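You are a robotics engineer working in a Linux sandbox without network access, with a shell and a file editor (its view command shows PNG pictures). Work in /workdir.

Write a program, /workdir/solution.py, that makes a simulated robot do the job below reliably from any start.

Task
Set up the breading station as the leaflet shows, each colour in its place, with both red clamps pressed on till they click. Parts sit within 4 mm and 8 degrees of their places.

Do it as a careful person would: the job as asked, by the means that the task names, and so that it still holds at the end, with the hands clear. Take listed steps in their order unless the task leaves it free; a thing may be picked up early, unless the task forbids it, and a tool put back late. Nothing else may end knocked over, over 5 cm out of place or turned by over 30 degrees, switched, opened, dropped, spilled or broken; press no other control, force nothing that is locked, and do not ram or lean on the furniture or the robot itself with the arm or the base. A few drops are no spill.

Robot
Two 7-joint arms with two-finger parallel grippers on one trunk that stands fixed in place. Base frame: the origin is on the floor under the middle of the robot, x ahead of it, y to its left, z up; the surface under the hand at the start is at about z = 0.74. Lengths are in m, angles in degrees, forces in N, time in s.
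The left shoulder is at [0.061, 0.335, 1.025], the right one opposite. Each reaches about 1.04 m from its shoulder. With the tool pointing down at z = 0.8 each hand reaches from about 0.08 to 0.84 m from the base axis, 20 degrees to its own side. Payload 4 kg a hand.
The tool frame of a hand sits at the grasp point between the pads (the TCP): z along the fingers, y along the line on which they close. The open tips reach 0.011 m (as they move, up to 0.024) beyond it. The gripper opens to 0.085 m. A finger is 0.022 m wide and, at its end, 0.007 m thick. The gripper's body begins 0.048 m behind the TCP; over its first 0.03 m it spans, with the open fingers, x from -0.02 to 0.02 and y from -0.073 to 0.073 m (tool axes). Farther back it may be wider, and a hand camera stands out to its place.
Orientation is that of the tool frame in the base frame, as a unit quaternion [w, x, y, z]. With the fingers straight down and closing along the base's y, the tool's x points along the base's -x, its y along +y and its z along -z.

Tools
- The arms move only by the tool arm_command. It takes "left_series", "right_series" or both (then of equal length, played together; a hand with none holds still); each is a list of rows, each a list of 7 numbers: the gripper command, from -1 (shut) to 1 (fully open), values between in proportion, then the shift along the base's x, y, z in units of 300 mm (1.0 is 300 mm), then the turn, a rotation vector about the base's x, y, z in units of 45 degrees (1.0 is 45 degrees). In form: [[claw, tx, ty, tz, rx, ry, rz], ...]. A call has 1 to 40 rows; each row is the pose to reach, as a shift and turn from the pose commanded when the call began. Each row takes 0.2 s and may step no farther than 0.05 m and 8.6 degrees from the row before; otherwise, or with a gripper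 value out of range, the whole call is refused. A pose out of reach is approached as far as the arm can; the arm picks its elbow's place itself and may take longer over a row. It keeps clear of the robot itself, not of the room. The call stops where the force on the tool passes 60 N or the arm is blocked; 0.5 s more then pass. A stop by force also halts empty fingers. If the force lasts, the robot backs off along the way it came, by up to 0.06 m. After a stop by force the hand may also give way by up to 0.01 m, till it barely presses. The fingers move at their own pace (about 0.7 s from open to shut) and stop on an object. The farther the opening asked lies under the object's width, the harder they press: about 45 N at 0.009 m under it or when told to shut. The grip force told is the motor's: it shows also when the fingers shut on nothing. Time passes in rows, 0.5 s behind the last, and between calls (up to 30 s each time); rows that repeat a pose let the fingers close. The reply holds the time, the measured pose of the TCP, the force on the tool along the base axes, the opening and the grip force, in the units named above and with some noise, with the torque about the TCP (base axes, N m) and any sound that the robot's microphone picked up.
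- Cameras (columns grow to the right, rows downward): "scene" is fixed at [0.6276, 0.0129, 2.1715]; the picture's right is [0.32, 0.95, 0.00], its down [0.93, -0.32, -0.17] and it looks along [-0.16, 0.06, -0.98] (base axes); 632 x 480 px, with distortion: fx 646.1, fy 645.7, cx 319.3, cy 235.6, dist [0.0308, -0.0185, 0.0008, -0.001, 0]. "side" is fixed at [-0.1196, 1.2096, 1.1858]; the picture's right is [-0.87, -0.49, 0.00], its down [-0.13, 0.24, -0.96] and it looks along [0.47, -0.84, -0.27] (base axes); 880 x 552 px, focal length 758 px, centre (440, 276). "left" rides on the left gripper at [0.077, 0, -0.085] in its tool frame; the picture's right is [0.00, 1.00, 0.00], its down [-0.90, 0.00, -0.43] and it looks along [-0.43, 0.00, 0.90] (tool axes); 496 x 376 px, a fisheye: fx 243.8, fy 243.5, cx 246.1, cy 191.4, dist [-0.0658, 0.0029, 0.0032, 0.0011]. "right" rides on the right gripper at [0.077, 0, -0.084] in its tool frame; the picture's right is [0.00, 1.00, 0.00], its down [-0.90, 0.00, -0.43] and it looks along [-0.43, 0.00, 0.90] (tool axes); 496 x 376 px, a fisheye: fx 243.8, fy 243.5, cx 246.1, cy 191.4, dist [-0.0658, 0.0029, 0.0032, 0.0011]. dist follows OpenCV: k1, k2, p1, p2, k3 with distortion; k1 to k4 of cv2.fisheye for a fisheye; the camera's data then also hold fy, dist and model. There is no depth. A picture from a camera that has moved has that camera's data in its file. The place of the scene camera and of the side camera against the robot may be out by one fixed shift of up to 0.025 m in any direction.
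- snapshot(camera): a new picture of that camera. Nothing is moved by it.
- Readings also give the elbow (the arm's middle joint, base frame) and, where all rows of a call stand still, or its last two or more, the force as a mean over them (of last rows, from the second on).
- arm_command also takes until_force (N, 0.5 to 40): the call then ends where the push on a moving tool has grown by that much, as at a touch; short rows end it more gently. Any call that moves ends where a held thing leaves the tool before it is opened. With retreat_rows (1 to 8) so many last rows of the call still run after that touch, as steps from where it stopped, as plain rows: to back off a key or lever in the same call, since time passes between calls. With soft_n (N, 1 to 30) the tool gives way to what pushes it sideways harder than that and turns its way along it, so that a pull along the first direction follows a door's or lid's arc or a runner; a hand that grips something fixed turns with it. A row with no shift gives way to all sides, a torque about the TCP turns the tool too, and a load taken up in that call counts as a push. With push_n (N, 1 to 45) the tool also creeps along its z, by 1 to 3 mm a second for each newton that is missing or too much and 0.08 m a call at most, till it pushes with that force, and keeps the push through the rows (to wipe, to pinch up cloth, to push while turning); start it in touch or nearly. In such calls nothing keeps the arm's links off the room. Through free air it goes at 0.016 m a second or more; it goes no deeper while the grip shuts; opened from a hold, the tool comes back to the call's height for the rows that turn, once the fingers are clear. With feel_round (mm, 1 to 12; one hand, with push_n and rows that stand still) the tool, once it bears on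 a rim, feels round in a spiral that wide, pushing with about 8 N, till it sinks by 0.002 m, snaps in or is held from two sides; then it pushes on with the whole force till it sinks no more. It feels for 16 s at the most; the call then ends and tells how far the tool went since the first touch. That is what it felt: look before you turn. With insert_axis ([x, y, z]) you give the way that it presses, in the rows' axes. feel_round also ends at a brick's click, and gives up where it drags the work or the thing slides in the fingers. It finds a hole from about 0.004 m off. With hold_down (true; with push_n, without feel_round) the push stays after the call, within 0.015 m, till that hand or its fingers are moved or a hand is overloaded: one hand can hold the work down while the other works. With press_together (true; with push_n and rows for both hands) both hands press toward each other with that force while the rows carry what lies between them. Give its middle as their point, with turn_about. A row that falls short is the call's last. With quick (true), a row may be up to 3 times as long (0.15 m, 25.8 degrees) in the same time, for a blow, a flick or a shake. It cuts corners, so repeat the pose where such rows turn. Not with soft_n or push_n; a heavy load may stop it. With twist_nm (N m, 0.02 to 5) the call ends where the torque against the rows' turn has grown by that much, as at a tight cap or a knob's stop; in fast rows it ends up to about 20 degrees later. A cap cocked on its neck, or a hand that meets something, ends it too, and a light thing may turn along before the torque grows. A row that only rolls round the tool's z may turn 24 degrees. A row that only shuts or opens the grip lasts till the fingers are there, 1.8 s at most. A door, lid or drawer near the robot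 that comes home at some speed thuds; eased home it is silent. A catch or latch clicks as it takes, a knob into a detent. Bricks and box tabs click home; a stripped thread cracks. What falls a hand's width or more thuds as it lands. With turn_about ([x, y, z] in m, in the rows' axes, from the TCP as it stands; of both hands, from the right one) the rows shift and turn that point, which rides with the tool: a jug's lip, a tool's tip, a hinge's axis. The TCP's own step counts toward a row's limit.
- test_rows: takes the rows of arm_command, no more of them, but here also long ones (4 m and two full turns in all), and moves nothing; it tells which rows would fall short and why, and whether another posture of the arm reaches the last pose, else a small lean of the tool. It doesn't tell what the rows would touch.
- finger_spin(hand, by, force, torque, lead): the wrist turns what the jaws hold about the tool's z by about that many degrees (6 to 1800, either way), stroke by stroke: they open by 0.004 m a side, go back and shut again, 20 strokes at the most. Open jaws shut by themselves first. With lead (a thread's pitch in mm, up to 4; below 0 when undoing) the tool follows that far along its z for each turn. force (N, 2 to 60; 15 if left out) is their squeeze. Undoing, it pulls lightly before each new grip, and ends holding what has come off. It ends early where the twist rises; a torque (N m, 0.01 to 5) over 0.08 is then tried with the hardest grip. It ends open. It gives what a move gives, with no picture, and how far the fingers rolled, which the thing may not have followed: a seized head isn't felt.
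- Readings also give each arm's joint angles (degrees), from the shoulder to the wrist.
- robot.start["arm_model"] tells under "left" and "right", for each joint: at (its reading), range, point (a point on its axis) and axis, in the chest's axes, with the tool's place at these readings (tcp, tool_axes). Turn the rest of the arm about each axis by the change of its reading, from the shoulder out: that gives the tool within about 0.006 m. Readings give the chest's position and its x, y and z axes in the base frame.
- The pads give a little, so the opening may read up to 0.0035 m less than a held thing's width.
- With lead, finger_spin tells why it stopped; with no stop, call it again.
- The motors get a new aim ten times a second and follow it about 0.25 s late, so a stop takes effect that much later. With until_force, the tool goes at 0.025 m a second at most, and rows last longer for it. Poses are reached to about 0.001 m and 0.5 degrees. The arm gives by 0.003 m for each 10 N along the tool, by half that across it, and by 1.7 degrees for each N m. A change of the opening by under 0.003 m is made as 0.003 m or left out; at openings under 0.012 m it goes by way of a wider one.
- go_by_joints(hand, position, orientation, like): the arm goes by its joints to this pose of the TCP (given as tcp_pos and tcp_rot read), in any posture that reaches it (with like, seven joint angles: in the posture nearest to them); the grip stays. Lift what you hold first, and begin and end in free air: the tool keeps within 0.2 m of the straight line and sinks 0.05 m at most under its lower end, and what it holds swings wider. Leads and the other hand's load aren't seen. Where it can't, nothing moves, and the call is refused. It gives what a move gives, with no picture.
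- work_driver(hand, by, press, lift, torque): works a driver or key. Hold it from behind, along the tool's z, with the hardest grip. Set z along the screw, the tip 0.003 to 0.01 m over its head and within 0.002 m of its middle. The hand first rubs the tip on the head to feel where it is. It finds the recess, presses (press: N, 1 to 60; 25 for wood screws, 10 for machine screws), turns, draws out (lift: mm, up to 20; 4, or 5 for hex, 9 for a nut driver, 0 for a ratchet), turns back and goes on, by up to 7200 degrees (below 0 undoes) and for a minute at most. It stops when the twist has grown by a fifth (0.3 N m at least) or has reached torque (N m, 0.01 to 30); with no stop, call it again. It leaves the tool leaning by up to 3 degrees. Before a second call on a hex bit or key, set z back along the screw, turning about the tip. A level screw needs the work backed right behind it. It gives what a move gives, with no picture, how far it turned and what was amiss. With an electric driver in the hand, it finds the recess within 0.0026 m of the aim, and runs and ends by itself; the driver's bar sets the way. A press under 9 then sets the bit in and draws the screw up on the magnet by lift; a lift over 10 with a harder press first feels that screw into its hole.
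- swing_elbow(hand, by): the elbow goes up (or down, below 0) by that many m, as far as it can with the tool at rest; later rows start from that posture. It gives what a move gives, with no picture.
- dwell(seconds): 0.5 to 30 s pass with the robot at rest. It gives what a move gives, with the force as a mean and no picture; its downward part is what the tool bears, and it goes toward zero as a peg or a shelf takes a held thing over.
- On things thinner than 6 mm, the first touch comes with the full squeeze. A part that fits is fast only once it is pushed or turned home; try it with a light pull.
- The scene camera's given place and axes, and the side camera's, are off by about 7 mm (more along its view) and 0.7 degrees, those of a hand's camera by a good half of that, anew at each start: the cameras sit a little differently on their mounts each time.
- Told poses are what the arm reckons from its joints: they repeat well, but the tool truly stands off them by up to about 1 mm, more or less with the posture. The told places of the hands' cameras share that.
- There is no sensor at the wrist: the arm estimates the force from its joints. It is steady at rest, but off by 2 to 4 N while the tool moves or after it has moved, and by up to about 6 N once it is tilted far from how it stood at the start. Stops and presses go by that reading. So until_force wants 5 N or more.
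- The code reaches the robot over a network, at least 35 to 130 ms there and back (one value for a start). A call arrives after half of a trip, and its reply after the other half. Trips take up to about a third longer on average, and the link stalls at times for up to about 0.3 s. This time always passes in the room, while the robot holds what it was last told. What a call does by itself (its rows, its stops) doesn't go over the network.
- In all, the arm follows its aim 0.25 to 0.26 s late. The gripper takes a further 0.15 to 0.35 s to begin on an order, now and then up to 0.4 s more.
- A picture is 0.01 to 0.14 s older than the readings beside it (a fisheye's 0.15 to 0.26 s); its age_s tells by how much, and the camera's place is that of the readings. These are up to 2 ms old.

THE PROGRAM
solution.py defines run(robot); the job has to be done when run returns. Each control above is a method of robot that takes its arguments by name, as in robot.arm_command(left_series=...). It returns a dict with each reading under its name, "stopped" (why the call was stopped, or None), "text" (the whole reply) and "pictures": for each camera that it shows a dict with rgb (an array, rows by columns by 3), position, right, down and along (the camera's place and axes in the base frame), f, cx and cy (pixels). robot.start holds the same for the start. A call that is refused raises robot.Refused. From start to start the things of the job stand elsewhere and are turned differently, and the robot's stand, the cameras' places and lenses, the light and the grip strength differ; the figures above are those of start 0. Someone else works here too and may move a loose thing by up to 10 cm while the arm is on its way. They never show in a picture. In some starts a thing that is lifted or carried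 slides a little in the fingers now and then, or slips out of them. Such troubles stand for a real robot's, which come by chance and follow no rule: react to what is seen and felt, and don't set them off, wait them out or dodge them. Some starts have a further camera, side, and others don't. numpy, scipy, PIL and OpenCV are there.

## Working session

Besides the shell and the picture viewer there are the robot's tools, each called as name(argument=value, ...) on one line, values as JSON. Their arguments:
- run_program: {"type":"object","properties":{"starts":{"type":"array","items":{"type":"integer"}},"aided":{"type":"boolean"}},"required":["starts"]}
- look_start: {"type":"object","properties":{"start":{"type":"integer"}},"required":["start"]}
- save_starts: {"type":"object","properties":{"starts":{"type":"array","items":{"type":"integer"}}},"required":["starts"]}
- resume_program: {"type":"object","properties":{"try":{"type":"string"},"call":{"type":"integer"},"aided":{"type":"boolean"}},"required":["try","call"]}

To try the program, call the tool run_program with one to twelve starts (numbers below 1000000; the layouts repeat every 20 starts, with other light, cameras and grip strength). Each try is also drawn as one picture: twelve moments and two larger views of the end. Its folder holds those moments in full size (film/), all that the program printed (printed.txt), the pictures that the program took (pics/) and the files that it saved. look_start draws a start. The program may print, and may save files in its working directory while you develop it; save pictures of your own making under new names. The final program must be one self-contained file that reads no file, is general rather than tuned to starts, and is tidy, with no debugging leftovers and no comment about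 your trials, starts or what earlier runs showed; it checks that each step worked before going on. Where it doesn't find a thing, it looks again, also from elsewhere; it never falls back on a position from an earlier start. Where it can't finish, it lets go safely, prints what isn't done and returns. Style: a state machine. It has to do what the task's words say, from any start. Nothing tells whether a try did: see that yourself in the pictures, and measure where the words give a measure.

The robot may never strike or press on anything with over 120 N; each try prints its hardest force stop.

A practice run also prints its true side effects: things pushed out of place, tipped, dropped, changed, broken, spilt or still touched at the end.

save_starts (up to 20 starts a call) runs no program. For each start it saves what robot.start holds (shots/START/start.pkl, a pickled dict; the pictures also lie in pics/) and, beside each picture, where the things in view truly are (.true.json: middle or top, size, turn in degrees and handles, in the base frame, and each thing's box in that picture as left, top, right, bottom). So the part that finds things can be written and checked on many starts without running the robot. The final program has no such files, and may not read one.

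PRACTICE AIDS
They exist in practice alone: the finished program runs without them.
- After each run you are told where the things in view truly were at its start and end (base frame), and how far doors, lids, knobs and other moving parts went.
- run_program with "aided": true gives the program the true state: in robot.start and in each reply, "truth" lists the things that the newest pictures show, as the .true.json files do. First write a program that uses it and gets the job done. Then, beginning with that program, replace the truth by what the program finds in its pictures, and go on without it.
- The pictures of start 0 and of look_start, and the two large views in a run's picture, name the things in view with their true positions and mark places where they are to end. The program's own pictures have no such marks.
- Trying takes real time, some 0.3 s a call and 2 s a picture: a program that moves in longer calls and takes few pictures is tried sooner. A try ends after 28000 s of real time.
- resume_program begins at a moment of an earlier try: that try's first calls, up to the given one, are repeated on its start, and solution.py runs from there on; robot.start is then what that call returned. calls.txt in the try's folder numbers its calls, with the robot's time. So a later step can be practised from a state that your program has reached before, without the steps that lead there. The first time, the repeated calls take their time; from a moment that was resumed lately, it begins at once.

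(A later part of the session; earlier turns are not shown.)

run_program(starts=[200,201,202,203,204,205,206,207,213,214,218,219])

```text
start 200: the program ran to its end; ended at 498 s after 276 calls; force stops 0; side effects: none; picture: runs/007_start200/film.png
truly, at the start (base frame, m): breading station base middle [0.45, 0.104, 0.776], turned -91.0 degrees; white breading pan middle [0.456, 0.495, 0.764], turned 0.0 degrees; sifting grid middle [0.584, -0.179, 0.767], turned 0.0 degrees; white flour sign middle [0.555, -0.293, 0.785], turned -90.0 degrees; blue breading pan middle [0.342, 0.494, 0.764], turned 0.0 degrees; sifting grid middle [0.47, -0.179, 0.767], turned 0.0 degrees; blue buttermilk sign middle [0.61, -0.293, 0.785], turned -90.0 degrees; yellow breading pan middle [0.57, 0.495, 0.764], turned 0.0 degrees; sifting grid middle [0.299, -0.167, 0.769], turned 4.0 degrees; yellow crumbs sign middle [0.5, -0.293, 0.785], turned -90.0 degrees; blue-topped salt shaker middle [0.36, 0.384, 0.787], turned 30.0 degrees; black-topped pepper shaker middle [0.57, 0.379, 0.787], turned -90.0 degrees; purple-topped garlic shaker middle [0.456, 0.379, 0.787], turned -90.0 degrees; green measuring teaspoon middle [0.439, -0.32, 0.801], turned -90.0 degrees; orange measuring tablespoon middle [0.445, -0.266, 0.807], turned -90.0 degrees; red rim clamp middle [0.379, -0.191, 0.753], turned -142.0 degrees
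truly, at the end (base frame, m): breading station base middle [0.45, 0.103, 0.776], turned -91.0 degrees; white breading pan middle [0.416, 0.228, 0.78], turned -91.0 degrees; sifting grid middle [0.584, -0.179, 0.767], turned 0.0 degrees; white flour sign middle [0.555, -0.293, 0.785], turned -90.0 degrees; blue breading pan middle [0.413, 0.104, 0.78], turned -91.0 degrees; sifting grid middle [0.435, -0.117, 0.792], turned 39.0 degrees; blue buttermilk sign middle [0.61, -0.293, 0.785], turned -90.0 degrees; yellow breading pan middle [0.409, -0.018, 0.78], turned -91.0 degrees; sifting grid middle [0.412, 0.105, 0.787], turned 89.0 degrees; yellow crumbs sign middle [0.5, -0.293, 0.785], turned -90.0 degrees; blue-topped salt shaker middle [0.36, 0.384, 0.787], turned 30.0 degrees; black-topped pepper shaker middle [0.57, 0.379, 0.787], turned -90.0 degrees; purple-topped garlic shaker middle [0.456, 0.379, 0.787], turned -90.0 degrees; green measuring teaspoon middle [0.439, -0.32, 0.801], turned -90.0 degrees; orange measuring tablespoon middle [0.445, -0.266, 0.807], turned -90.0 degrees; red rim clamp middle [0.379, -0.191, 0.753], turned -142.0 degrees
white pan: not between the fingers
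white pan: it did not go in
white pan: it did not go in
white pan: it did not go in
white pan: it did not go in
white pan: it did not go in
white pan: it did not go in
white pan: it did not go in
grid for the yellow pan: it is not in the fingers
grid for the yellow pan: not found
grid for the yellow pan: not found
grid for the yellow pan: not found
Not done: grid for the white pan, grid for the yellow pan, left clamp, right clamp, white sign, blue sign, yellow sign, blue shaker, black shaker, purple shaker, green spoon, orange spoon

start 201: the program ran to its end; ended at 43 s after 16 calls; force stops 0; side effects: none; picture: runs/007_start201/film.png
truly, at the start (base frame, m): breading station base middle [0.461, 0.047, 0.776], turned -87.0 degrees; white breading pan middle [0.47, 0.435, 0.764], turned -5.0 degrees; sifting grid middle [0.584, -0.229, 0.767], turned 0.0 degrees; white flour sign middle [0.555, -0.343, 0.785], turned -90.0 degrees; blue breading pan middle [0.356, 0.444, 0.764], turned -5.0 degrees; sifting grid middle [0.47, -0.229, 0.767], turned 0.0 degrees; blue buttermilk sign middle [0.61, -0.343, 0.785], turned -90.0 degrees; yellow breading pan middle [0.583, 0.426, 0.764], turned -5.0 degrees; sifting grid middle [0.326, -0.236, 0.768], turned 85.0 degrees; yellow crumbs sign middle [0.5, -0.343, 0.785], turned -90.0 degrees; blue-topped salt shaker middle [0.347, 0.329, 0.787], turned -95.0 degrees; black-topped pepper shaker middle [0.574, 0.311, 0.787], turned -95.0 degrees; purple-topped garlic shaker middle [0.428, 0.338, 0.787], turned 68.0 degrees; green measuring teaspoon middle [0.439, -0.37, 0.801], turned -90.0 degrees; orange measuring tablespoon middle [0.445, -0.316, 0.807], turned -90.0 degrees; red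 rim clamp middle [0.369, -0.328, 0.753], turned 87.0 degrees
truly, at the end (base frame, m): breading station base middle [0.461, 0.047, 0.776], turned -87.0 degrees; white breading pan middle [0.47, 0.435, 0.764], turned -5.0 degrees; sifting grid middle [0.584, -0.229, 0.767], turned 0.0 degrees; white flour sign middle [0.555, -0.343, 0.785], turned -90.0 degrees; blue breading pan middle [0.356, 0.444, 0.764], turned -5.0 degrees; sifting grid middle [0.47, -0.229, 0.767], turned 0.0 degrees; blue buttermilk sign middle [0.61, -0.343, 0.785], turned -90.0 degrees; yellow breading pan middle [0.583, 0.426, 0.764], turned -5.0 degrees; sifting grid middle [0.326, -0.236, 0.768], turned 85.0 degrees; yellow crumbs sign middle [0.5, -0.343, 0.785], turned -90.0 degrees; blue-topped salt shaker middle [0.347, 0.329, 0.787], turned -95.0 degrees; black-topped pepper shaker middle [0.574, 0.311, 0.787], turned -95.0 degrees; purple-topped garlic shaker middle [0.428, 0.338, 0.787], turned 68.0 degrees; green measuring teaspoon middle [0.439, -0.37, 0.801], turned -90.0 degrees; orange measuring tablespoon middle [0.445, -0.316, 0.807], turned -90.0 degrees; red rim clamp middle [0.369, -0.328, 0.753], turned 87.0 degrees
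The base was not found.
Not done: white pan, blue pan, yellow pan, grid for the white pan, grid for the blue pan, grid for the yellow pan, left clamp, right clamp, white sign, blue sign, yellow sign, blue shaker, black shaker, purple shaker, green spoon, orange spoon

start 202: the program ran to its end; ended at 566 s after 295 calls; force stops 0; side effects: none; picture: runs/007_start202/film.png
truly, at the start (base frame, m): breading station base middle [0.489, 0.001, 0.776], turned -92.0 degrees; white breading pan middle [0.529, 0.409, 0.764], turned -9.0 degrees; sifting grid middle [0.634, -0.279, 0.767], turned 0.0 degrees; white flour sign middle [0.605, -0.393, 0.785], turned -90.0 degrees; blue breading pan middle [0.417, 0.428, 0.764], turned -9.0 degrees; sifting grid middle [0.52, -0.279, 0.767], turned 0.0 degrees; blue buttermilk sign middle [0.66, -0.393, 0.785], turned -90.0 degrees; yellow breading pan middle [0.642, 0.391, 0.764], turned -9.0 degrees; sifting grid middle [0.4, -0.291, 0.768], turned 117.0 degrees; yellow crumbs sign middle [0.55, -0.393, 0.785], turned -90.0 degrees; blue-topped salt shaker middle [0.398, 0.313, 0.787], turned -99.0 degrees; black-topped pepper shaker middle [0.623, 0.276, 0.787], turned -99.0 degrees; purple-topped garlic shaker middle [0.553, 0.284, 0.787], turned -7.0 degrees; green measuring teaspoon middle [0.489, -0.42, 0.801], turned -90.0 degrees; orange measuring tablespoon middle [0.495, -0.367, 0.807], turned -90.0 degrees; red rim clamp middle [0.435, -0.393, 0.753], turned -90.0 degrees
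truly, at the end (base frame, m): breading station base middle [0.489, 0.001, 0.776], turned -92.0 degrees; white breading pan middle [0.455, 0.126, 0.78], turned 88.0 degrees; sifting grid middle [0.454, 0.126, 0.787], turned 88.0 degrees; white flour sign middle [0.605, -0.393, 0.785], turned -90.0 degrees; blue breading pan middle [0.452, 0.002, 0.78], turned 89.0 degrees; sifting grid middle [0.451, 0.002, 0.787], turned 88.0 degrees; blue buttermilk sign middle [0.66, -0.393, 0.785], turned -90.0 degrees; yellow breading pan middle [0.448, -0.121, 0.78], turned -92.0 degrees; sifting grid middle [0.448, -0.122, 0.787], turned 89.0 degrees; yellow crumbs sign middle [0.55, -0.393, 0.785], turned -90.0 degrees; blue-topped salt shaker middle [0.398, 0.313, 0.787], turned -99.0 degrees; black-topped pepper shaker middle [0.623, 0.276, 0.787], turned -99.0 degrees; purple-topped garlic shaker middle [0.553, 0.284, 0.787], turned -7.0 degrees; green measuring teaspoon middle [0.489, -0.42, 0.801], turned -90.0 degrees; orange measuring tablespoon middle [0.495, -0.367, 0.807], turned -90.0 degrees; red rim clamp middle [0.435, -0.393, 0.753], turned -90.0 degrees
left clamp: no way to take it
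left clamp: no way to take it
left clamp: no way to take it
left clamp: no way to take it
left clamp: no way to take it
left clamp: no way to take it
left clamp: no way to take it
left clamp: no way to take it
left clamp: no way to take it
Not done: left clamp, white sign, blue sign, yellow sign, blue shaker, black shaker, purple shaker, green spoon, orange spoon

start 203: the program ran to its end; ended at 754 s after 470 calls; force stops 0; side effects: none; picture: runs/007_start203/film.png
truly, at the start (base frame, m): breading station base middle [0.53, 0.106, 0.776], turned -91.0 degrees; white breading pan middle [0.523, 0.504, 0.764], turned -7.0 degrees; sifting grid middle [0.621, -0.16, 0.767], turned 93.0 degrees; white flour sign middle [0.598, -0.284, 0.785], turned -90.0 degrees; blue breading pan middle [0.41, 0.519, 0.764], turned -7.0 degrees; sifting grid middle [0.513, -0.17, 0.767], turned 0.0 degrees; blue buttermilk sign middle [0.653, -0.284, 0.785], turned -90.0 degrees; yellow breading pan middle [0.636, 0.49, 0.764], turned -7.0 degrees; sifting grid middle [0.399, -0.17, 0.767], turned 0.0 degrees; yellow crumbs sign middle [0.543, -0.284, 0.785], turned -90.0 degrees; blue-topped salt shaker middle [0.38, 0.413, 0.787], turned 96.0 degrees; black-topped pepper shaker middle [0.585, 0.389, 0.787], turned 5.0 degrees; purple-topped garlic shaker middle [0.508, 0.389, 0.787], turned -97.0 degrees; green measuring teaspoon middle [0.481, -0.311, 0.801], turned -90.0 degrees; orange measuring tablespoon middle [0.487, -0.258, 0.807], turned -90.0 degrees; red rim clamp middle [0.428, -0.284, 0.753], turned -90.0 degrees
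truly, at the end (base frame, m): breading station base middle [0.53, 0.106, 0.776], turned -91.0 degrees; white breading pan middle [0.495, 0.23, 0.78], turned 89.0 degrees; sifting grid middle [0.49, -0.017, 0.787], turned 89.0 degrees; white flour sign middle [0.581, 0.228, 0.801], turned -91.0 degrees; blue breading pan middle [0.493, 0.106, 0.78], turned -91.0 degrees; sifting grid middle [0.492, 0.107, 0.787], turned 89.0 degrees; blue buttermilk sign middle [0.575, 0.105, 0.801], turned -91.0 degrees; yellow breading pan middle [0.491, -0.017, 0.78], turned -91.0 degrees; sifting grid middle [0.495, 0.231, 0.787], turned 89.0 degrees; yellow crumbs sign middle [0.575, -0.019, 0.801], turned -91.0 degrees; blue-topped salt shaker middle [0.62, 0.254, 0.803], turned 93.0 degrees; black-topped pepper shaker middle [0.619, 0.179, 0.803], turned 3.0 degrees; purple-topped garlic shaker middle [0.617, 0.103, 0.803], turned -96.0 degrees; green measuring teaspoon middle [0.619, 0.018, 0.817], turned -90.0 degrees; orange measuring tablespoon middle [0.622, -0.053, 0.823], turned -91.0 degrees; red rim clamp middle [0.494, 0.168, 0.81], turned -91.0 degrees
left clamp: not between the fingers
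The breading station is set up.

start 204: the program ran to its end; ended at 592 s after 315 calls; force stops 0; side effects: none; picture: runs/007_start204/film.png
truly, at the start (base frame, m): breading station base middle [0.435, 0.0, 0.776], turned -90.0 degrees; white breading pan middle [0.407, 0.381, 0.764], turned -3.0 degrees; sifting grid middle [0.527, -0.277, 0.767], turned 2.0 degrees; white flour sign middle [0.502, -0.392, 0.785], turned -88.0 degrees; blue breading pan middle [0.294, 0.387, 0.764], turned -3.0 degrees; sifting grid middle [0.413, -0.281, 0.767], turned 2.0 degrees; blue buttermilk sign middle [0.557, -0.389, 0.785], turned -88.0 degrees; yellow breading pan middle [0.528, 0.385, 0.764], turned 179.0 degrees; sifting grid middle [0.293, -0.271, 0.768], turned 105.0 degrees; yellow crumbs sign middle [0.447, -0.394, 0.785], turned -88.0 degrees; blue-topped salt shaker middle [0.288, 0.271, 0.787], turned -93.0 degrees; black-topped pepper shaker middle [0.516, 0.26, 0.787], turned -93.0 degrees; purple-topped garlic shaker middle [0.402, 0.265, 0.787], turned -93.0 degrees; green measuring teaspoon middle [0.387, -0.423, 0.801], turned -88.0 degrees; orange measuring tablespoon middle [0.391, -0.37, 0.807], turned -88.0 degrees; red rim clamp middle [0.333, -0.399, 0.753], turned -88.0 degrees
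truly, at the end (base frame, m): breading station base middle [0.434, 0.0, 0.776], turned -90.0 degrees; white breading pan middle [0.397, 0.123, 0.78], turned 90.0 degrees; sifting grid middle [0.397, 0.125, 0.787], turned 90.0 degrees; white flour sign middle [0.502, -0.392, 0.785], turned -88.0 degrees; blue breading pan middle [0.398, 0.0, 0.78], turned -90.0 degrees; sifting grid middle [0.396, 0.0, 0.787], turned 90.0 degrees; blue buttermilk sign middle [0.557, -0.389, 0.785], turned -88.0 degrees; yellow breading pan middle [0.397, -0.123, 0.78], turned 90.0 degrees; sifting grid middle [0.397, -0.123, 0.787], turned 90.0 degrees; yellow crumbs sign middle [0.447, -0.394, 0.785], turned -88.0 degrees; blue-topped salt shaker middle [0.288, 0.271, 0.787], turned -93.0 degrees; black-topped pepper shaker middle [0.516, 0.26, 0.787], turned -93.0 degrees; purple-topped garlic shaker middle [0.402, 0.265, 0.787], turned -93.0 degrees; green measuring teaspoon middle [0.387, -0.423, 0.801], turned -88.0 degrees; orange measuring tablespoon middle [0.391, -0.37, 0.807], turned -87.0 degrees; red rim clamp middle [0.333, -0.399, 0.753], turned -88.0 degrees
right clamp: it did not go in
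left clamp: no way to take it
left clamp: no way to take it
left clamp: no way to take it
left clamp: no way to take it
left clamp: no way to take it
left clamp: no way to take it
left clamp: no way to take it
left clamp: no way to take it
left clamp: no way to take it
Not done: left clamp, white sign, blue sign, yellow sign, blue shaker, black shaker, purple shaker, green spoon, orange spoon

start 205: the program ran to its end; ended at 516 s after 288 calls; force stops 0; side effects: none; picture: runs/007_start205/film.png
truly, at the start (base frame, m): breading station base middle [0.482, 0.003, 0.776], turned 91.0 degrees; white breading pan middle [0.417, 0.393, 0.764], turned -3.0 degrees; sifting grid middle [0.534, -0.279, 0.767], turned 0.0 degrees; white flour sign middle [0.505, -0.393, 0.785], turned -90.0 degrees; blue breading pan middle [0.303, 0.398, 0.764], turned -3.0 degrees; sifting grid middle [0.42, -0.279, 0.767], turned 0.0 degrees; blue buttermilk sign middle [0.56, -0.393, 0.785], turned -90.0 degrees; yellow breading pan middle [0.531, 0.387, 0.764], turned -3.0 degrees; sifting grid middle [0.305, -0.3, 0.767], turned -89.0 degrees; yellow crumbs sign middle [0.45, -0.393, 0.785], turned -90.0 degrees; blue-topped salt shaker middle [0.297, 0.282, 0.787], turned -93.0 degrees; black-topped pepper shaker middle [0.525, 0.271, 0.787], turned -93.0 degrees; purple-topped garlic shaker middle [0.411, 0.277, 0.787], turned -93.0 degrees; green measuring teaspoon middle [0.389, -0.42, 0.801], turned -90.0 degrees; orange measuring tablespoon middle [0.395, -0.367, 0.807], turned -90.0 degrees; red rim clamp middle [0.334, -0.37, 0.753], turned -12.0 degrees
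truly, at the end (base frame, m): breading station base middle [0.482, 0.003, 0.776], turned 91.0 degrees; white breading pan middle [0.521, -0.12, 0.78], turned -89.0 degrees; sifting grid middle [0.52, 0.003, 0.787], turned 91.0 degrees; white flour sign middle [0.505, -0.393, 0.785], turned -90.0 degrees; blue breading pan middle [0.519, 0.003, 0.78], turned -89.0 degrees; sifting grid middle [0.514, 0.128, 0.787], turned 92.0 degrees; blue buttermilk sign middle [0.56, -0.393, 0.785], turned -90.0 degrees; yellow breading pan middle [0.515, 0.128, 0.78], turned -88.0 degrees; sifting grid middle [0.522, -0.121, 0.787], turned -89.0 degrees; yellow crumbs sign middle [0.45, -0.393, 0.785], turned -90.0 degrees; blue-topped salt shaker middle [0.297, 0.282, 0.787], turned -93.0 degrees; black-topped pepper shaker middle [0.525, 0.271, 0.787], turned -93.0 degrees; purple-topped garlic shaker middle [0.411, 0.277, 0.787], turned -93.0 degrees; green measuring teaspoon middle [0.389, -0.42, 0.801], turned -90.0 degrees; orange measuring tablespoon middle [0.395, -0.367, 0.807], turned -90.0 degrees; red rim clamp middle [0.334, -0.37, 0.753], turned -12.0 degrees
yellow pan: it is not in the fingers
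right clamp: the hand did not get there
right clamp: the hand did not get there
right clamp: the hand did not get there
right clamp: the hand did not get there
right clamp: the hand did not get there
right clamp: the hand did not get there
right clamp: the hand did not get there
right clamp: the hand did not get there
right clamp: the hand did not get there
Not done: right clamp, white sign, blue sign, yellow sign, blue shaker, black shaker, purple shaker, green spoon, orange spoon

start 206: the program ran to its end; ended at 570 s after 317 calls; force stops 0; side effects: none; picture: runs/007_start206/film.png
truly, at the start (base frame, m): breading station base middle [0.463, -0.054, 0.776], turned -90.0 degrees; white breading pan middle [0.464, 0.331, 0.764], turned 2.0 degrees; sifting grid middle [0.584, -0.329, 0.767], turned 0.0 degrees; white flour sign middle [0.555, -0.443, 0.785], turned -90.0 degrees; blue breading pan middle [0.35, 0.327, 0.764], turned 2.0 degrees; sifting grid middle [0.47, -0.329, 0.767], turned 0.0 degrees; blue buttermilk sign middle [0.61, -0.443, 0.785], turned -90.0 degrees; yellow breading pan middle [0.578, 0.335, 0.764], turned 2.0 degrees; sifting grid middle [0.356, -0.329, 0.767], turned 0.0 degrees; yellow crumbs sign middle [0.5, -0.443, 0.785], turned -90.0 degrees; blue-topped salt shaker middle [0.354, 0.211, 0.787], turned -88.0 degrees; black-topped pepper shaker middle [0.582, 0.219, 0.787], turned -88.0 degrees; purple-topped garlic shaker middle [0.476, 0.232, 0.787], turned -2.0 degrees; green measuring teaspoon middle [0.439, -0.47, 0.801], turned -90.0 degrees; orange measuring tablespoon middle [0.445, -0.417, 0.807], turned -90.0 degrees; red rim clamp middle [0.385, -0.443, 0.753], turned -90.0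 degrees
truly, at the end (base frame, m): breading station base middle [0.463, -0.054, 0.776], turned -90.0 degrees; white breading pan middle [0.426, 0.071, 0.78], turned 90.0 degrees; sifting grid middle [0.426, 0.071, 0.787], turned 90.0 degrees; white flour sign middle [0.555, -0.443, 0.785], turned -90.0 degrees; blue breading pan middle [0.426, -0.054, 0.78], turned -90.0 degrees; sifting grid middle [0.425, -0.177, 0.787], turned 90.0 degrees; blue buttermilk sign middle [0.61, -0.443, 0.785], turned -90.0 degrees; yellow breading pan middle [0.425, -0.177, 0.78], turned -90.0 degrees; sifting grid middle [0.426, -0.053, 0.787], turned 90.0 degrees; yellow crumbs sign middle [0.5, -0.443, 0.785], turned -90.0 degrees; blue-topped salt shaker middle [0.354, 0.211, 0.787], turned -88.0 degrees; black-topped pepper shaker middle [0.582, 0.219, 0.787], turned -88.0 degrees; purple-topped garlic shaker middle [0.476, 0.232, 0.787], turned -2.0 degrees; green measuring teaspoon middle [0.439, -0.47, 0.801], turned -90.0 degrees; orange measuring tablespoon middle [0.445, -0.417, 0.807], turned -90.0 degrees; red rim clamp middle [0.385, -0.443, 0.753], turned -90.0 degrees
blue pan: not between the fingers
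right clamp: no way to take it
right clamp: no way to take it
right clamp: no way to take it
right clamp: no way to take it
right clamp: no way to take it
right clamp: no way to take it
right clamp: no way to take it
right clamp: no way to take it
right clamp: no way to take it
Not done: right clamp, white sign, blue sign, yellow sign, blue shaker, black shaker, purple shaker, green spoon, orange spoon

start 207: the program ran to its end; ended at 750 s after 455 calls; force stops 0; side effects: none; picture: runs/007_start207/film.png
truly, at the start (base frame, m): breading station base middle [0.548, 0.051, 0.776], turned -88.0 degrees; white breading pan middle [0.517, 0.438, 0.764], turned -2.0 degrees; sifting grid middle [0.634, -0.229, 0.767], turned 0.0 degrees; white flour sign middle [0.605, -0.343, 0.785], turned -90.0 degrees; blue breading pan middle [0.404, 0.442, 0.764], turned -2.0 degrees; sifting grid middle [0.52, -0.229, 0.767], turned 0.0 degrees; blue buttermilk sign middle [0.66, -0.343, 0.785], turned -90.0 degrees; yellow breading pan middle [0.631, 0.434, 0.764], turned -2.0 degrees; sifting grid middle [0.406, -0.229, 0.767], turned 0.0 degrees; yellow crumbs sign middle [0.55, -0.343, 0.785], turned -90.0 degrees; blue-topped salt shaker middle [0.4, 0.326, 0.787], turned -92.0 degrees; black-topped pepper shaker middle [0.628, 0.319, 0.787], turned -92.0 degrees; purple-topped garlic shaker middle [0.514, 0.322, 0.787], turned -92.0 degrees; green measuring teaspoon middle [0.489, -0.37, 0.801], turned -90.0 degrees; orange measuring tablespoon middle [0.495, -0.317, 0.807], turned -90.0 degrees; red rim clamp middle [0.428, -0.318, 0.753], turned -113.0 degrees
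truly, at the end (base frame, m): breading station base middle [0.548, 0.051, 0.776], turned -88.0 degrees; white breading pan middle [0.506, 0.174, 0.78], turned 92.0 degrees; sifting grid middle [0.51, 0.05, 0.787], turned 92.0 degrees; white flour sign middle [0.591, 0.177, 0.801], turned -88.0 degrees; blue breading pan middle [0.51, 0.05, 0.78], turned 92.0 degrees; sifting grid middle [0.515, -0.074, 0.787], turned 92.0 degrees; blue buttermilk sign middle [0.595, 0.053, 0.801], turned -88.0 degrees; yellow breading pan middle [0.515, -0.074, 0.78], turned -88.0 degrees; sifting grid middle [0.505, 0.173, 0.787], turned 92.0 degrees; yellow crumbs sign middle [0.599, -0.071, 0.801], turned -88.0 degrees; blue-topped salt shaker middle [0.629, 0.203, 0.803], turned -87.0 degrees; black-topped pepper shaker middle [0.631, 0.129, 0.803], turned -86.0 degrees; purple-topped garlic shaker middle [0.634, 0.054, 0.803], turned -173.0 degrees; green measuring teaspoon middle [0.641, -0.031, 0.817], turned -89.0 degrees; orange measuring tablespoon middle [0.647, -0.101, 0.823], turned -87.0 degrees; red rim clamp middle [0.512, -0.012, 0.81], turned -89.0 degrees
The breading station is set up.

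start 213: the program ran to its end; ended at 680 s after 425 calls; force stops 0; side effects: none; picture: runs/007_start213/film.png
truly, at the start (base frame, m): breading station base middle [0.439, 0.148, 0.776], turned -87.0 degrees; white breading pan middle [0.404, 0.519, 0.764], turned -1.0 degrees; sifting grid middle [0.534, -0.129, 0.767], turned 0.0 degrees; white flour sign middle [0.505, -0.243, 0.785], turned -90.0 degrees; blue breading pan middle [0.29, 0.52, 0.764], turned -1.0 degrees; sifting grid middle [0.419, -0.128, 0.767], turned 0.0 degrees; blue buttermilk sign middle [0.56, -0.243, 0.785], turned -90.0 degrees; yellow breading pan middle [0.518, 0.517, 0.764], turned -1.0 degrees; sifting grid middle [0.306, -0.129, 0.767], turned 0.0 degrees; yellow crumbs sign middle [0.45, -0.243, 0.785], turned -90.0 degrees; blue-topped salt shaker middle [0.288, 0.404, 0.787], turned -91.0 degrees; black-topped pepper shaker middle [0.486, 0.42, 0.787], turned -4.0 degrees; purple-topped garlic shaker middle [0.402, 0.403, 0.787], turned -91.0 degrees; green measuring teaspoon middle [0.389, -0.27, 0.801], turned -90.0 degrees; orange measuring tablespoon middle [0.454, -0.171, 0.763], turned 143.0 degrees; red rim clamp middle [0.335, -0.243, 0.753], turned -90.0 degrees
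truly, at the end (base frame, m): breading station base middle [0.439, 0.148, 0.776], turned -87.0 degrees; white breading pan middle [0.395, 0.27, 0.78], turned 93.0 degrees; sifting grid middle [0.402, 0.146, 0.787], turned 94.0 degrees; white flour sign middle [0.477, 0.274, 0.801], turned -87.0 degrees; blue breading pan middle [0.402, 0.145, 0.78], turned -86.0 degrees; sifting grid middle [0.41, 0.022, 0.787], turned 93.0 degrees; blue buttermilk sign middle [0.487, 0.15, 0.801], turned -86.0 degrees; yellow breading pan middle [0.409, 0.022, 0.78], turned -87.0 degrees; sifting grid middle [0.395, 0.269, 0.787], turned 93.0 degrees; yellow crumbs sign middle [0.492, 0.028, 0.801], turned -87.0 degrees; blue-topped salt shaker middle [0.517, 0.302, 0.803], turned -75.0 degrees; black-topped pepper shaker middle [0.52, 0.228, 0.803], turned 1.0 degrees; purple-topped garlic shaker middle [0.525, 0.153, 0.803], turned -81.0 degrees; green measuring teaspoon middle [0.389, -0.27, 0.801], turned -90.0 degrees; orange measuring tablespoon middle [0.471, -0.203, 0.758], turned 12.0 degrees; red rim clamp middle [0.398, 0.208, 0.81], turned 93.0 degrees
yellow sign: it has moved
orange spoon: not found
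orange spoon: not found
orange spoon: not found
Not done: green spoon, orange spoon

start 214: the program ran to its end; ended at 555 s after 357 calls; force stops 0; side effects: none; picture: runs/007_start214/film.png
truly, at the start (base frame, m): breading station base middle [0.591, -0.052, 0.776], turned -91.0 degrees; white breading pan middle [0.57, 0.32, 0.764], turned 0.0 degrees; sifting grid middle [0.684, -0.329, 0.767], turned 0.0 degrees; white flour sign middle [0.655, -0.443, 0.785], turned -90.0 degrees; blue breading pan middle [0.456, 0.32, 0.764], turned 0.0 degrees; sifting grid middle [0.57, -0.329, 0.767], turned 0.0 degrees; blue buttermilk sign middle [0.71, -0.443, 0.785], turned -90.0 degrees; yellow breading pan middle [0.684, 0.32, 0.764], turned 0.0 degrees; sifting grid middle [0.422, -0.341, 0.768], turned 125.0 degrees; yellow crumbs sign middle [0.6, -0.443, 0.785], turned -90.0 degrees; blue-topped salt shaker middle [0.456, 0.204, 0.787], turned -90.0 degrees; black-topped pepper shaker middle [0.626, 0.214, 0.787], turned 11.0 degrees; purple-topped garlic shaker middle [0.538, 0.211, 0.787], turned -90.0 degrees; green measuring teaspoon middle [0.539, -0.47, 0.801], turned -90.0 degrees; orange measuring tablespoon middle [0.545, -0.417, 0.807], turned -90.0 degrees; red rim clamp middle [0.485, -0.443, 0.753], turned -90.0 degrees
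truly, at the end (base frame, m): breading station base middle [0.591, -0.052, 0.776], turned -91.0 degrees; white breading pan middle [0.555, 0.072, 0.78], turned 90.0 degrees; sifting grid middle [0.553, -0.176, 0.787], turned 90.0 degrees; white flour sign middle [0.64, 0.072, 0.801], turned -91.0 degrees; blue breading pan middle [0.554, -0.052, 0.78], turned 89.0 degrees; sifting grid middle [0.553, -0.052, 0.787], turned 90.0 degrees; blue buttermilk sign middle [0.638, -0.053, 0.801], turned 89.0 degrees; yellow breading pan middle [0.554, -0.177, 0.78], turned -91.0 degrees; sifting grid middle [0.555, 0.072, 0.787], turned 89.0 degrees; yellow crumbs sign middle [0.635, -0.176, 0.801], turned -91.0 degrees; blue-topped salt shaker middle [0.456, 0.204, 0.787], turned -90.0 degrees; black-topped pepper shaker middle [0.67, 0.065, 0.827], turned 13.0 degrees; purple-topped garlic shaker middle [0.538, 0.211, 0.787], turned -89.0 degrees; green measuring teaspoon middle [0.539, -0.47, 0.801], turned -90.0 degrees; orange measuring tablespoon middle [0.545, -0.417, 0.807], turned -90.0 degrees; red rim clamp middle [0.554, 0.01, 0.81], turned 90.0 degrees
black shaker: the hand did not get there
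black shaker: the hand did not get there
black shaker: the hand did not get there
black shaker: the hand did not get there
black shaker: the hand did not get there
black shaker: the hand did not get there
black shaker: the hand did not get there
black shaker: the hand did not get there
black shaker: the hand did not get there
Not done: blue shaker, black shaker, purple shaker, green spoon, orange spoon

start 218: the program ran to its end; ended at 766 s after 467 calls; force stops 0; side effects: none; picture: runs/007_start218/film.png
truly, at the start (base frame, m): breading station base middle [0.545, 0.109, 0.776], turned -90.0 degrees; white breading pan middle [0.583, 0.512, 0.764], turned -8.0 degrees; sifting grid middle [0.684, -0.179, 0.767], turned 0.0 degrees; white flour sign middle [0.655, -0.293, 0.785], turned -90.0 degrees; blue breading pan middle [0.47, 0.527, 0.764], turned -8.0 degrees; sifting grid middle [0.561, -0.17, 0.768], turned -116.0 degrees; blue buttermilk sign middle [0.71, -0.293, 0.785], turned -90.0 degrees; yellow breading pan middle [0.696, 0.496, 0.764], turned -8.0 degrees; sifting grid middle [0.421, -0.181, 0.768], turned 13.0 degrees; yellow crumbs sign middle [0.6, -0.293, 0.785], turned -90.0 degrees; blue-topped salt shaker middle [0.454, 0.412, 0.787], turned -98.0 degrees; black-topped pepper shaker middle [0.644, 0.391, 0.787], turned 138.0 degrees; purple-topped garlic shaker middle [0.567, 0.397, 0.787], turned -98.0 degrees; green measuring teaspoon middle [0.539, -0.32, 0.801], turned -90.0 degrees; orange measuring tablespoon middle [0.545, -0.266, 0.807], turned -90.0 degrees; red rim clamp middle [0.485, -0.293, 0.753], turned -90.0 degrees
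truly, at the end (base frame, m): breading station base middle [0.545, 0.109, 0.776], turned -90.0 degrees; white breading pan middle [0.508, 0.234, 0.78], turned -90.0 degrees; sifting grid middle [0.506, -0.014, 0.787], turned 89.0 degrees; white flour sign middle [0.593, 0.233, 0.801], turned -90.0 degrees; blue breading pan middle [0.508, 0.11, 0.78], turned 90.0 degrees; sifting grid middle [0.507, 0.109, 0.787], turned -90.0 degrees; blue buttermilk sign middle [0.59, 0.109, 0.801], turned -90.0 degrees; yellow breading pan middle [0.507, -0.015, 0.78], turned 90.0 degrees; sifting grid middle [0.509, 0.234, 0.787], turned 89.0 degrees; yellow crumbs sign middle [0.59, -0.014, 0.801], turned -90.0 degrees; blue-topped salt shaker middle [0.633, 0.26, 0.803], turned -101.0 degrees; black-topped pepper shaker middle [0.631, 0.184, 0.803], turned 135.0 degrees; purple-topped garlic shaker middle [0.632, 0.109, 0.803], turned -93.0 degrees; green measuring teaspoon middle [0.635, 0.024, 0.817], turned -92.0 degrees; orange measuring tablespoon middle [0.64, -0.047, 0.823], turned -90.0 degrees; red rim clamp middle [0.508, 0.172, 0.81], turned 89.0 degrees
right clamp: it did not go in
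The breading station is set up.

start 219: the program ran to its end; ended at 776 s after 470 calls; force stops 0; side effects: none; picture: runs/007_start219/film.png
truly, at the start (base frame, m): breading station base middle [0.425, -0.056, 0.776], turned -88.0 degrees; white breading pan middle [0.431, 0.341, 0.764], turned 1.0 degrees; sifting grid middle [0.534, -0.329, 0.767], turned 0.0 degrees; white flour sign middle [0.505, -0.443, 0.785], turned -90.0 degrees; blue breading pan middle [0.317, 0.339, 0.764], turned 1.0 degrees; sifting grid middle [0.42, -0.329, 0.767], turned 0.0 degrees; blue buttermilk sign middle [0.56, -0.443, 0.785], turned -90.0 degrees; yellow breading pan middle [0.545, 0.342, 0.764], turned 1.0 degrees; sifting grid middle [0.261, -0.322, 0.768], turned -3.0 degrees; yellow crumbs sign middle [0.45, -0.443, 0.785], turned -90.0 degrees; blue-topped salt shaker middle [0.344, 0.243, 0.787], turned -77.0 degrees; black-topped pepper shaker middle [0.546, 0.226, 0.787], turned -89.0 degrees; purple-topped garlic shaker middle [0.432, 0.225, 0.787], turned -89.0 degrees; green measuring teaspoon middle [0.389, -0.47, 0.801], turned -90.0 degrees; orange measuring tablespoon middle [0.395, -0.416, 0.807], turned -90.0 degrees; red rim clamp middle [0.347, -0.352, 0.753], turned -88.0 degrees
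truly, at the end (base frame, m): breading station base middle [0.425, -0.056, 0.776], turned -88.0 degrees; white breading pan middle [0.385, 0.067, 0.78], turned 92.0 degrees; sifting grid middle [0.385, 0.066, 0.787], turned 92.0 degrees; white flour sign middle [0.468, 0.069, 0.801], turned -88.0 degrees; blue breading pan middle [0.388, -0.057, 0.78], turned -88.0 degrees; sifting grid middle [0.388, -0.057, 0.787], turned 96.0 degrees; blue buttermilk sign middle [0.473, -0.055, 0.801], turned -88.0 degrees; yellow breading pan middle [0.392, -0.181, 0.78], turned -89.0 degrees; sifting grid middle [0.39, -0.181, 0.787], turned 92.0 degrees; yellow crumbs sign middle [0.476, -0.178, 0.801], turned -88.0 degrees; blue-topped salt shaker middle [0.509, 0.096, 0.803], turned -69.0 degrees; black-topped pepper shaker middle [0.511, 0.021, 0.803], turned -87.0 degrees; purple-topped garlic shaker middle [0.511, -0.054, 0.803], turned -88.0 degrees; green measuring teaspoon middle [0.518, -0.139, 0.817], turned -87.0 degrees; orange measuring tablespoon middle [0.523, -0.209, 0.823], turned -88.0 degrees; red rim clamp middle [0.389, -0.119, 0.81], turned -88.0 degrees
white sign: it did not go in
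white sign: it did not go in
The breading station is set up.
```

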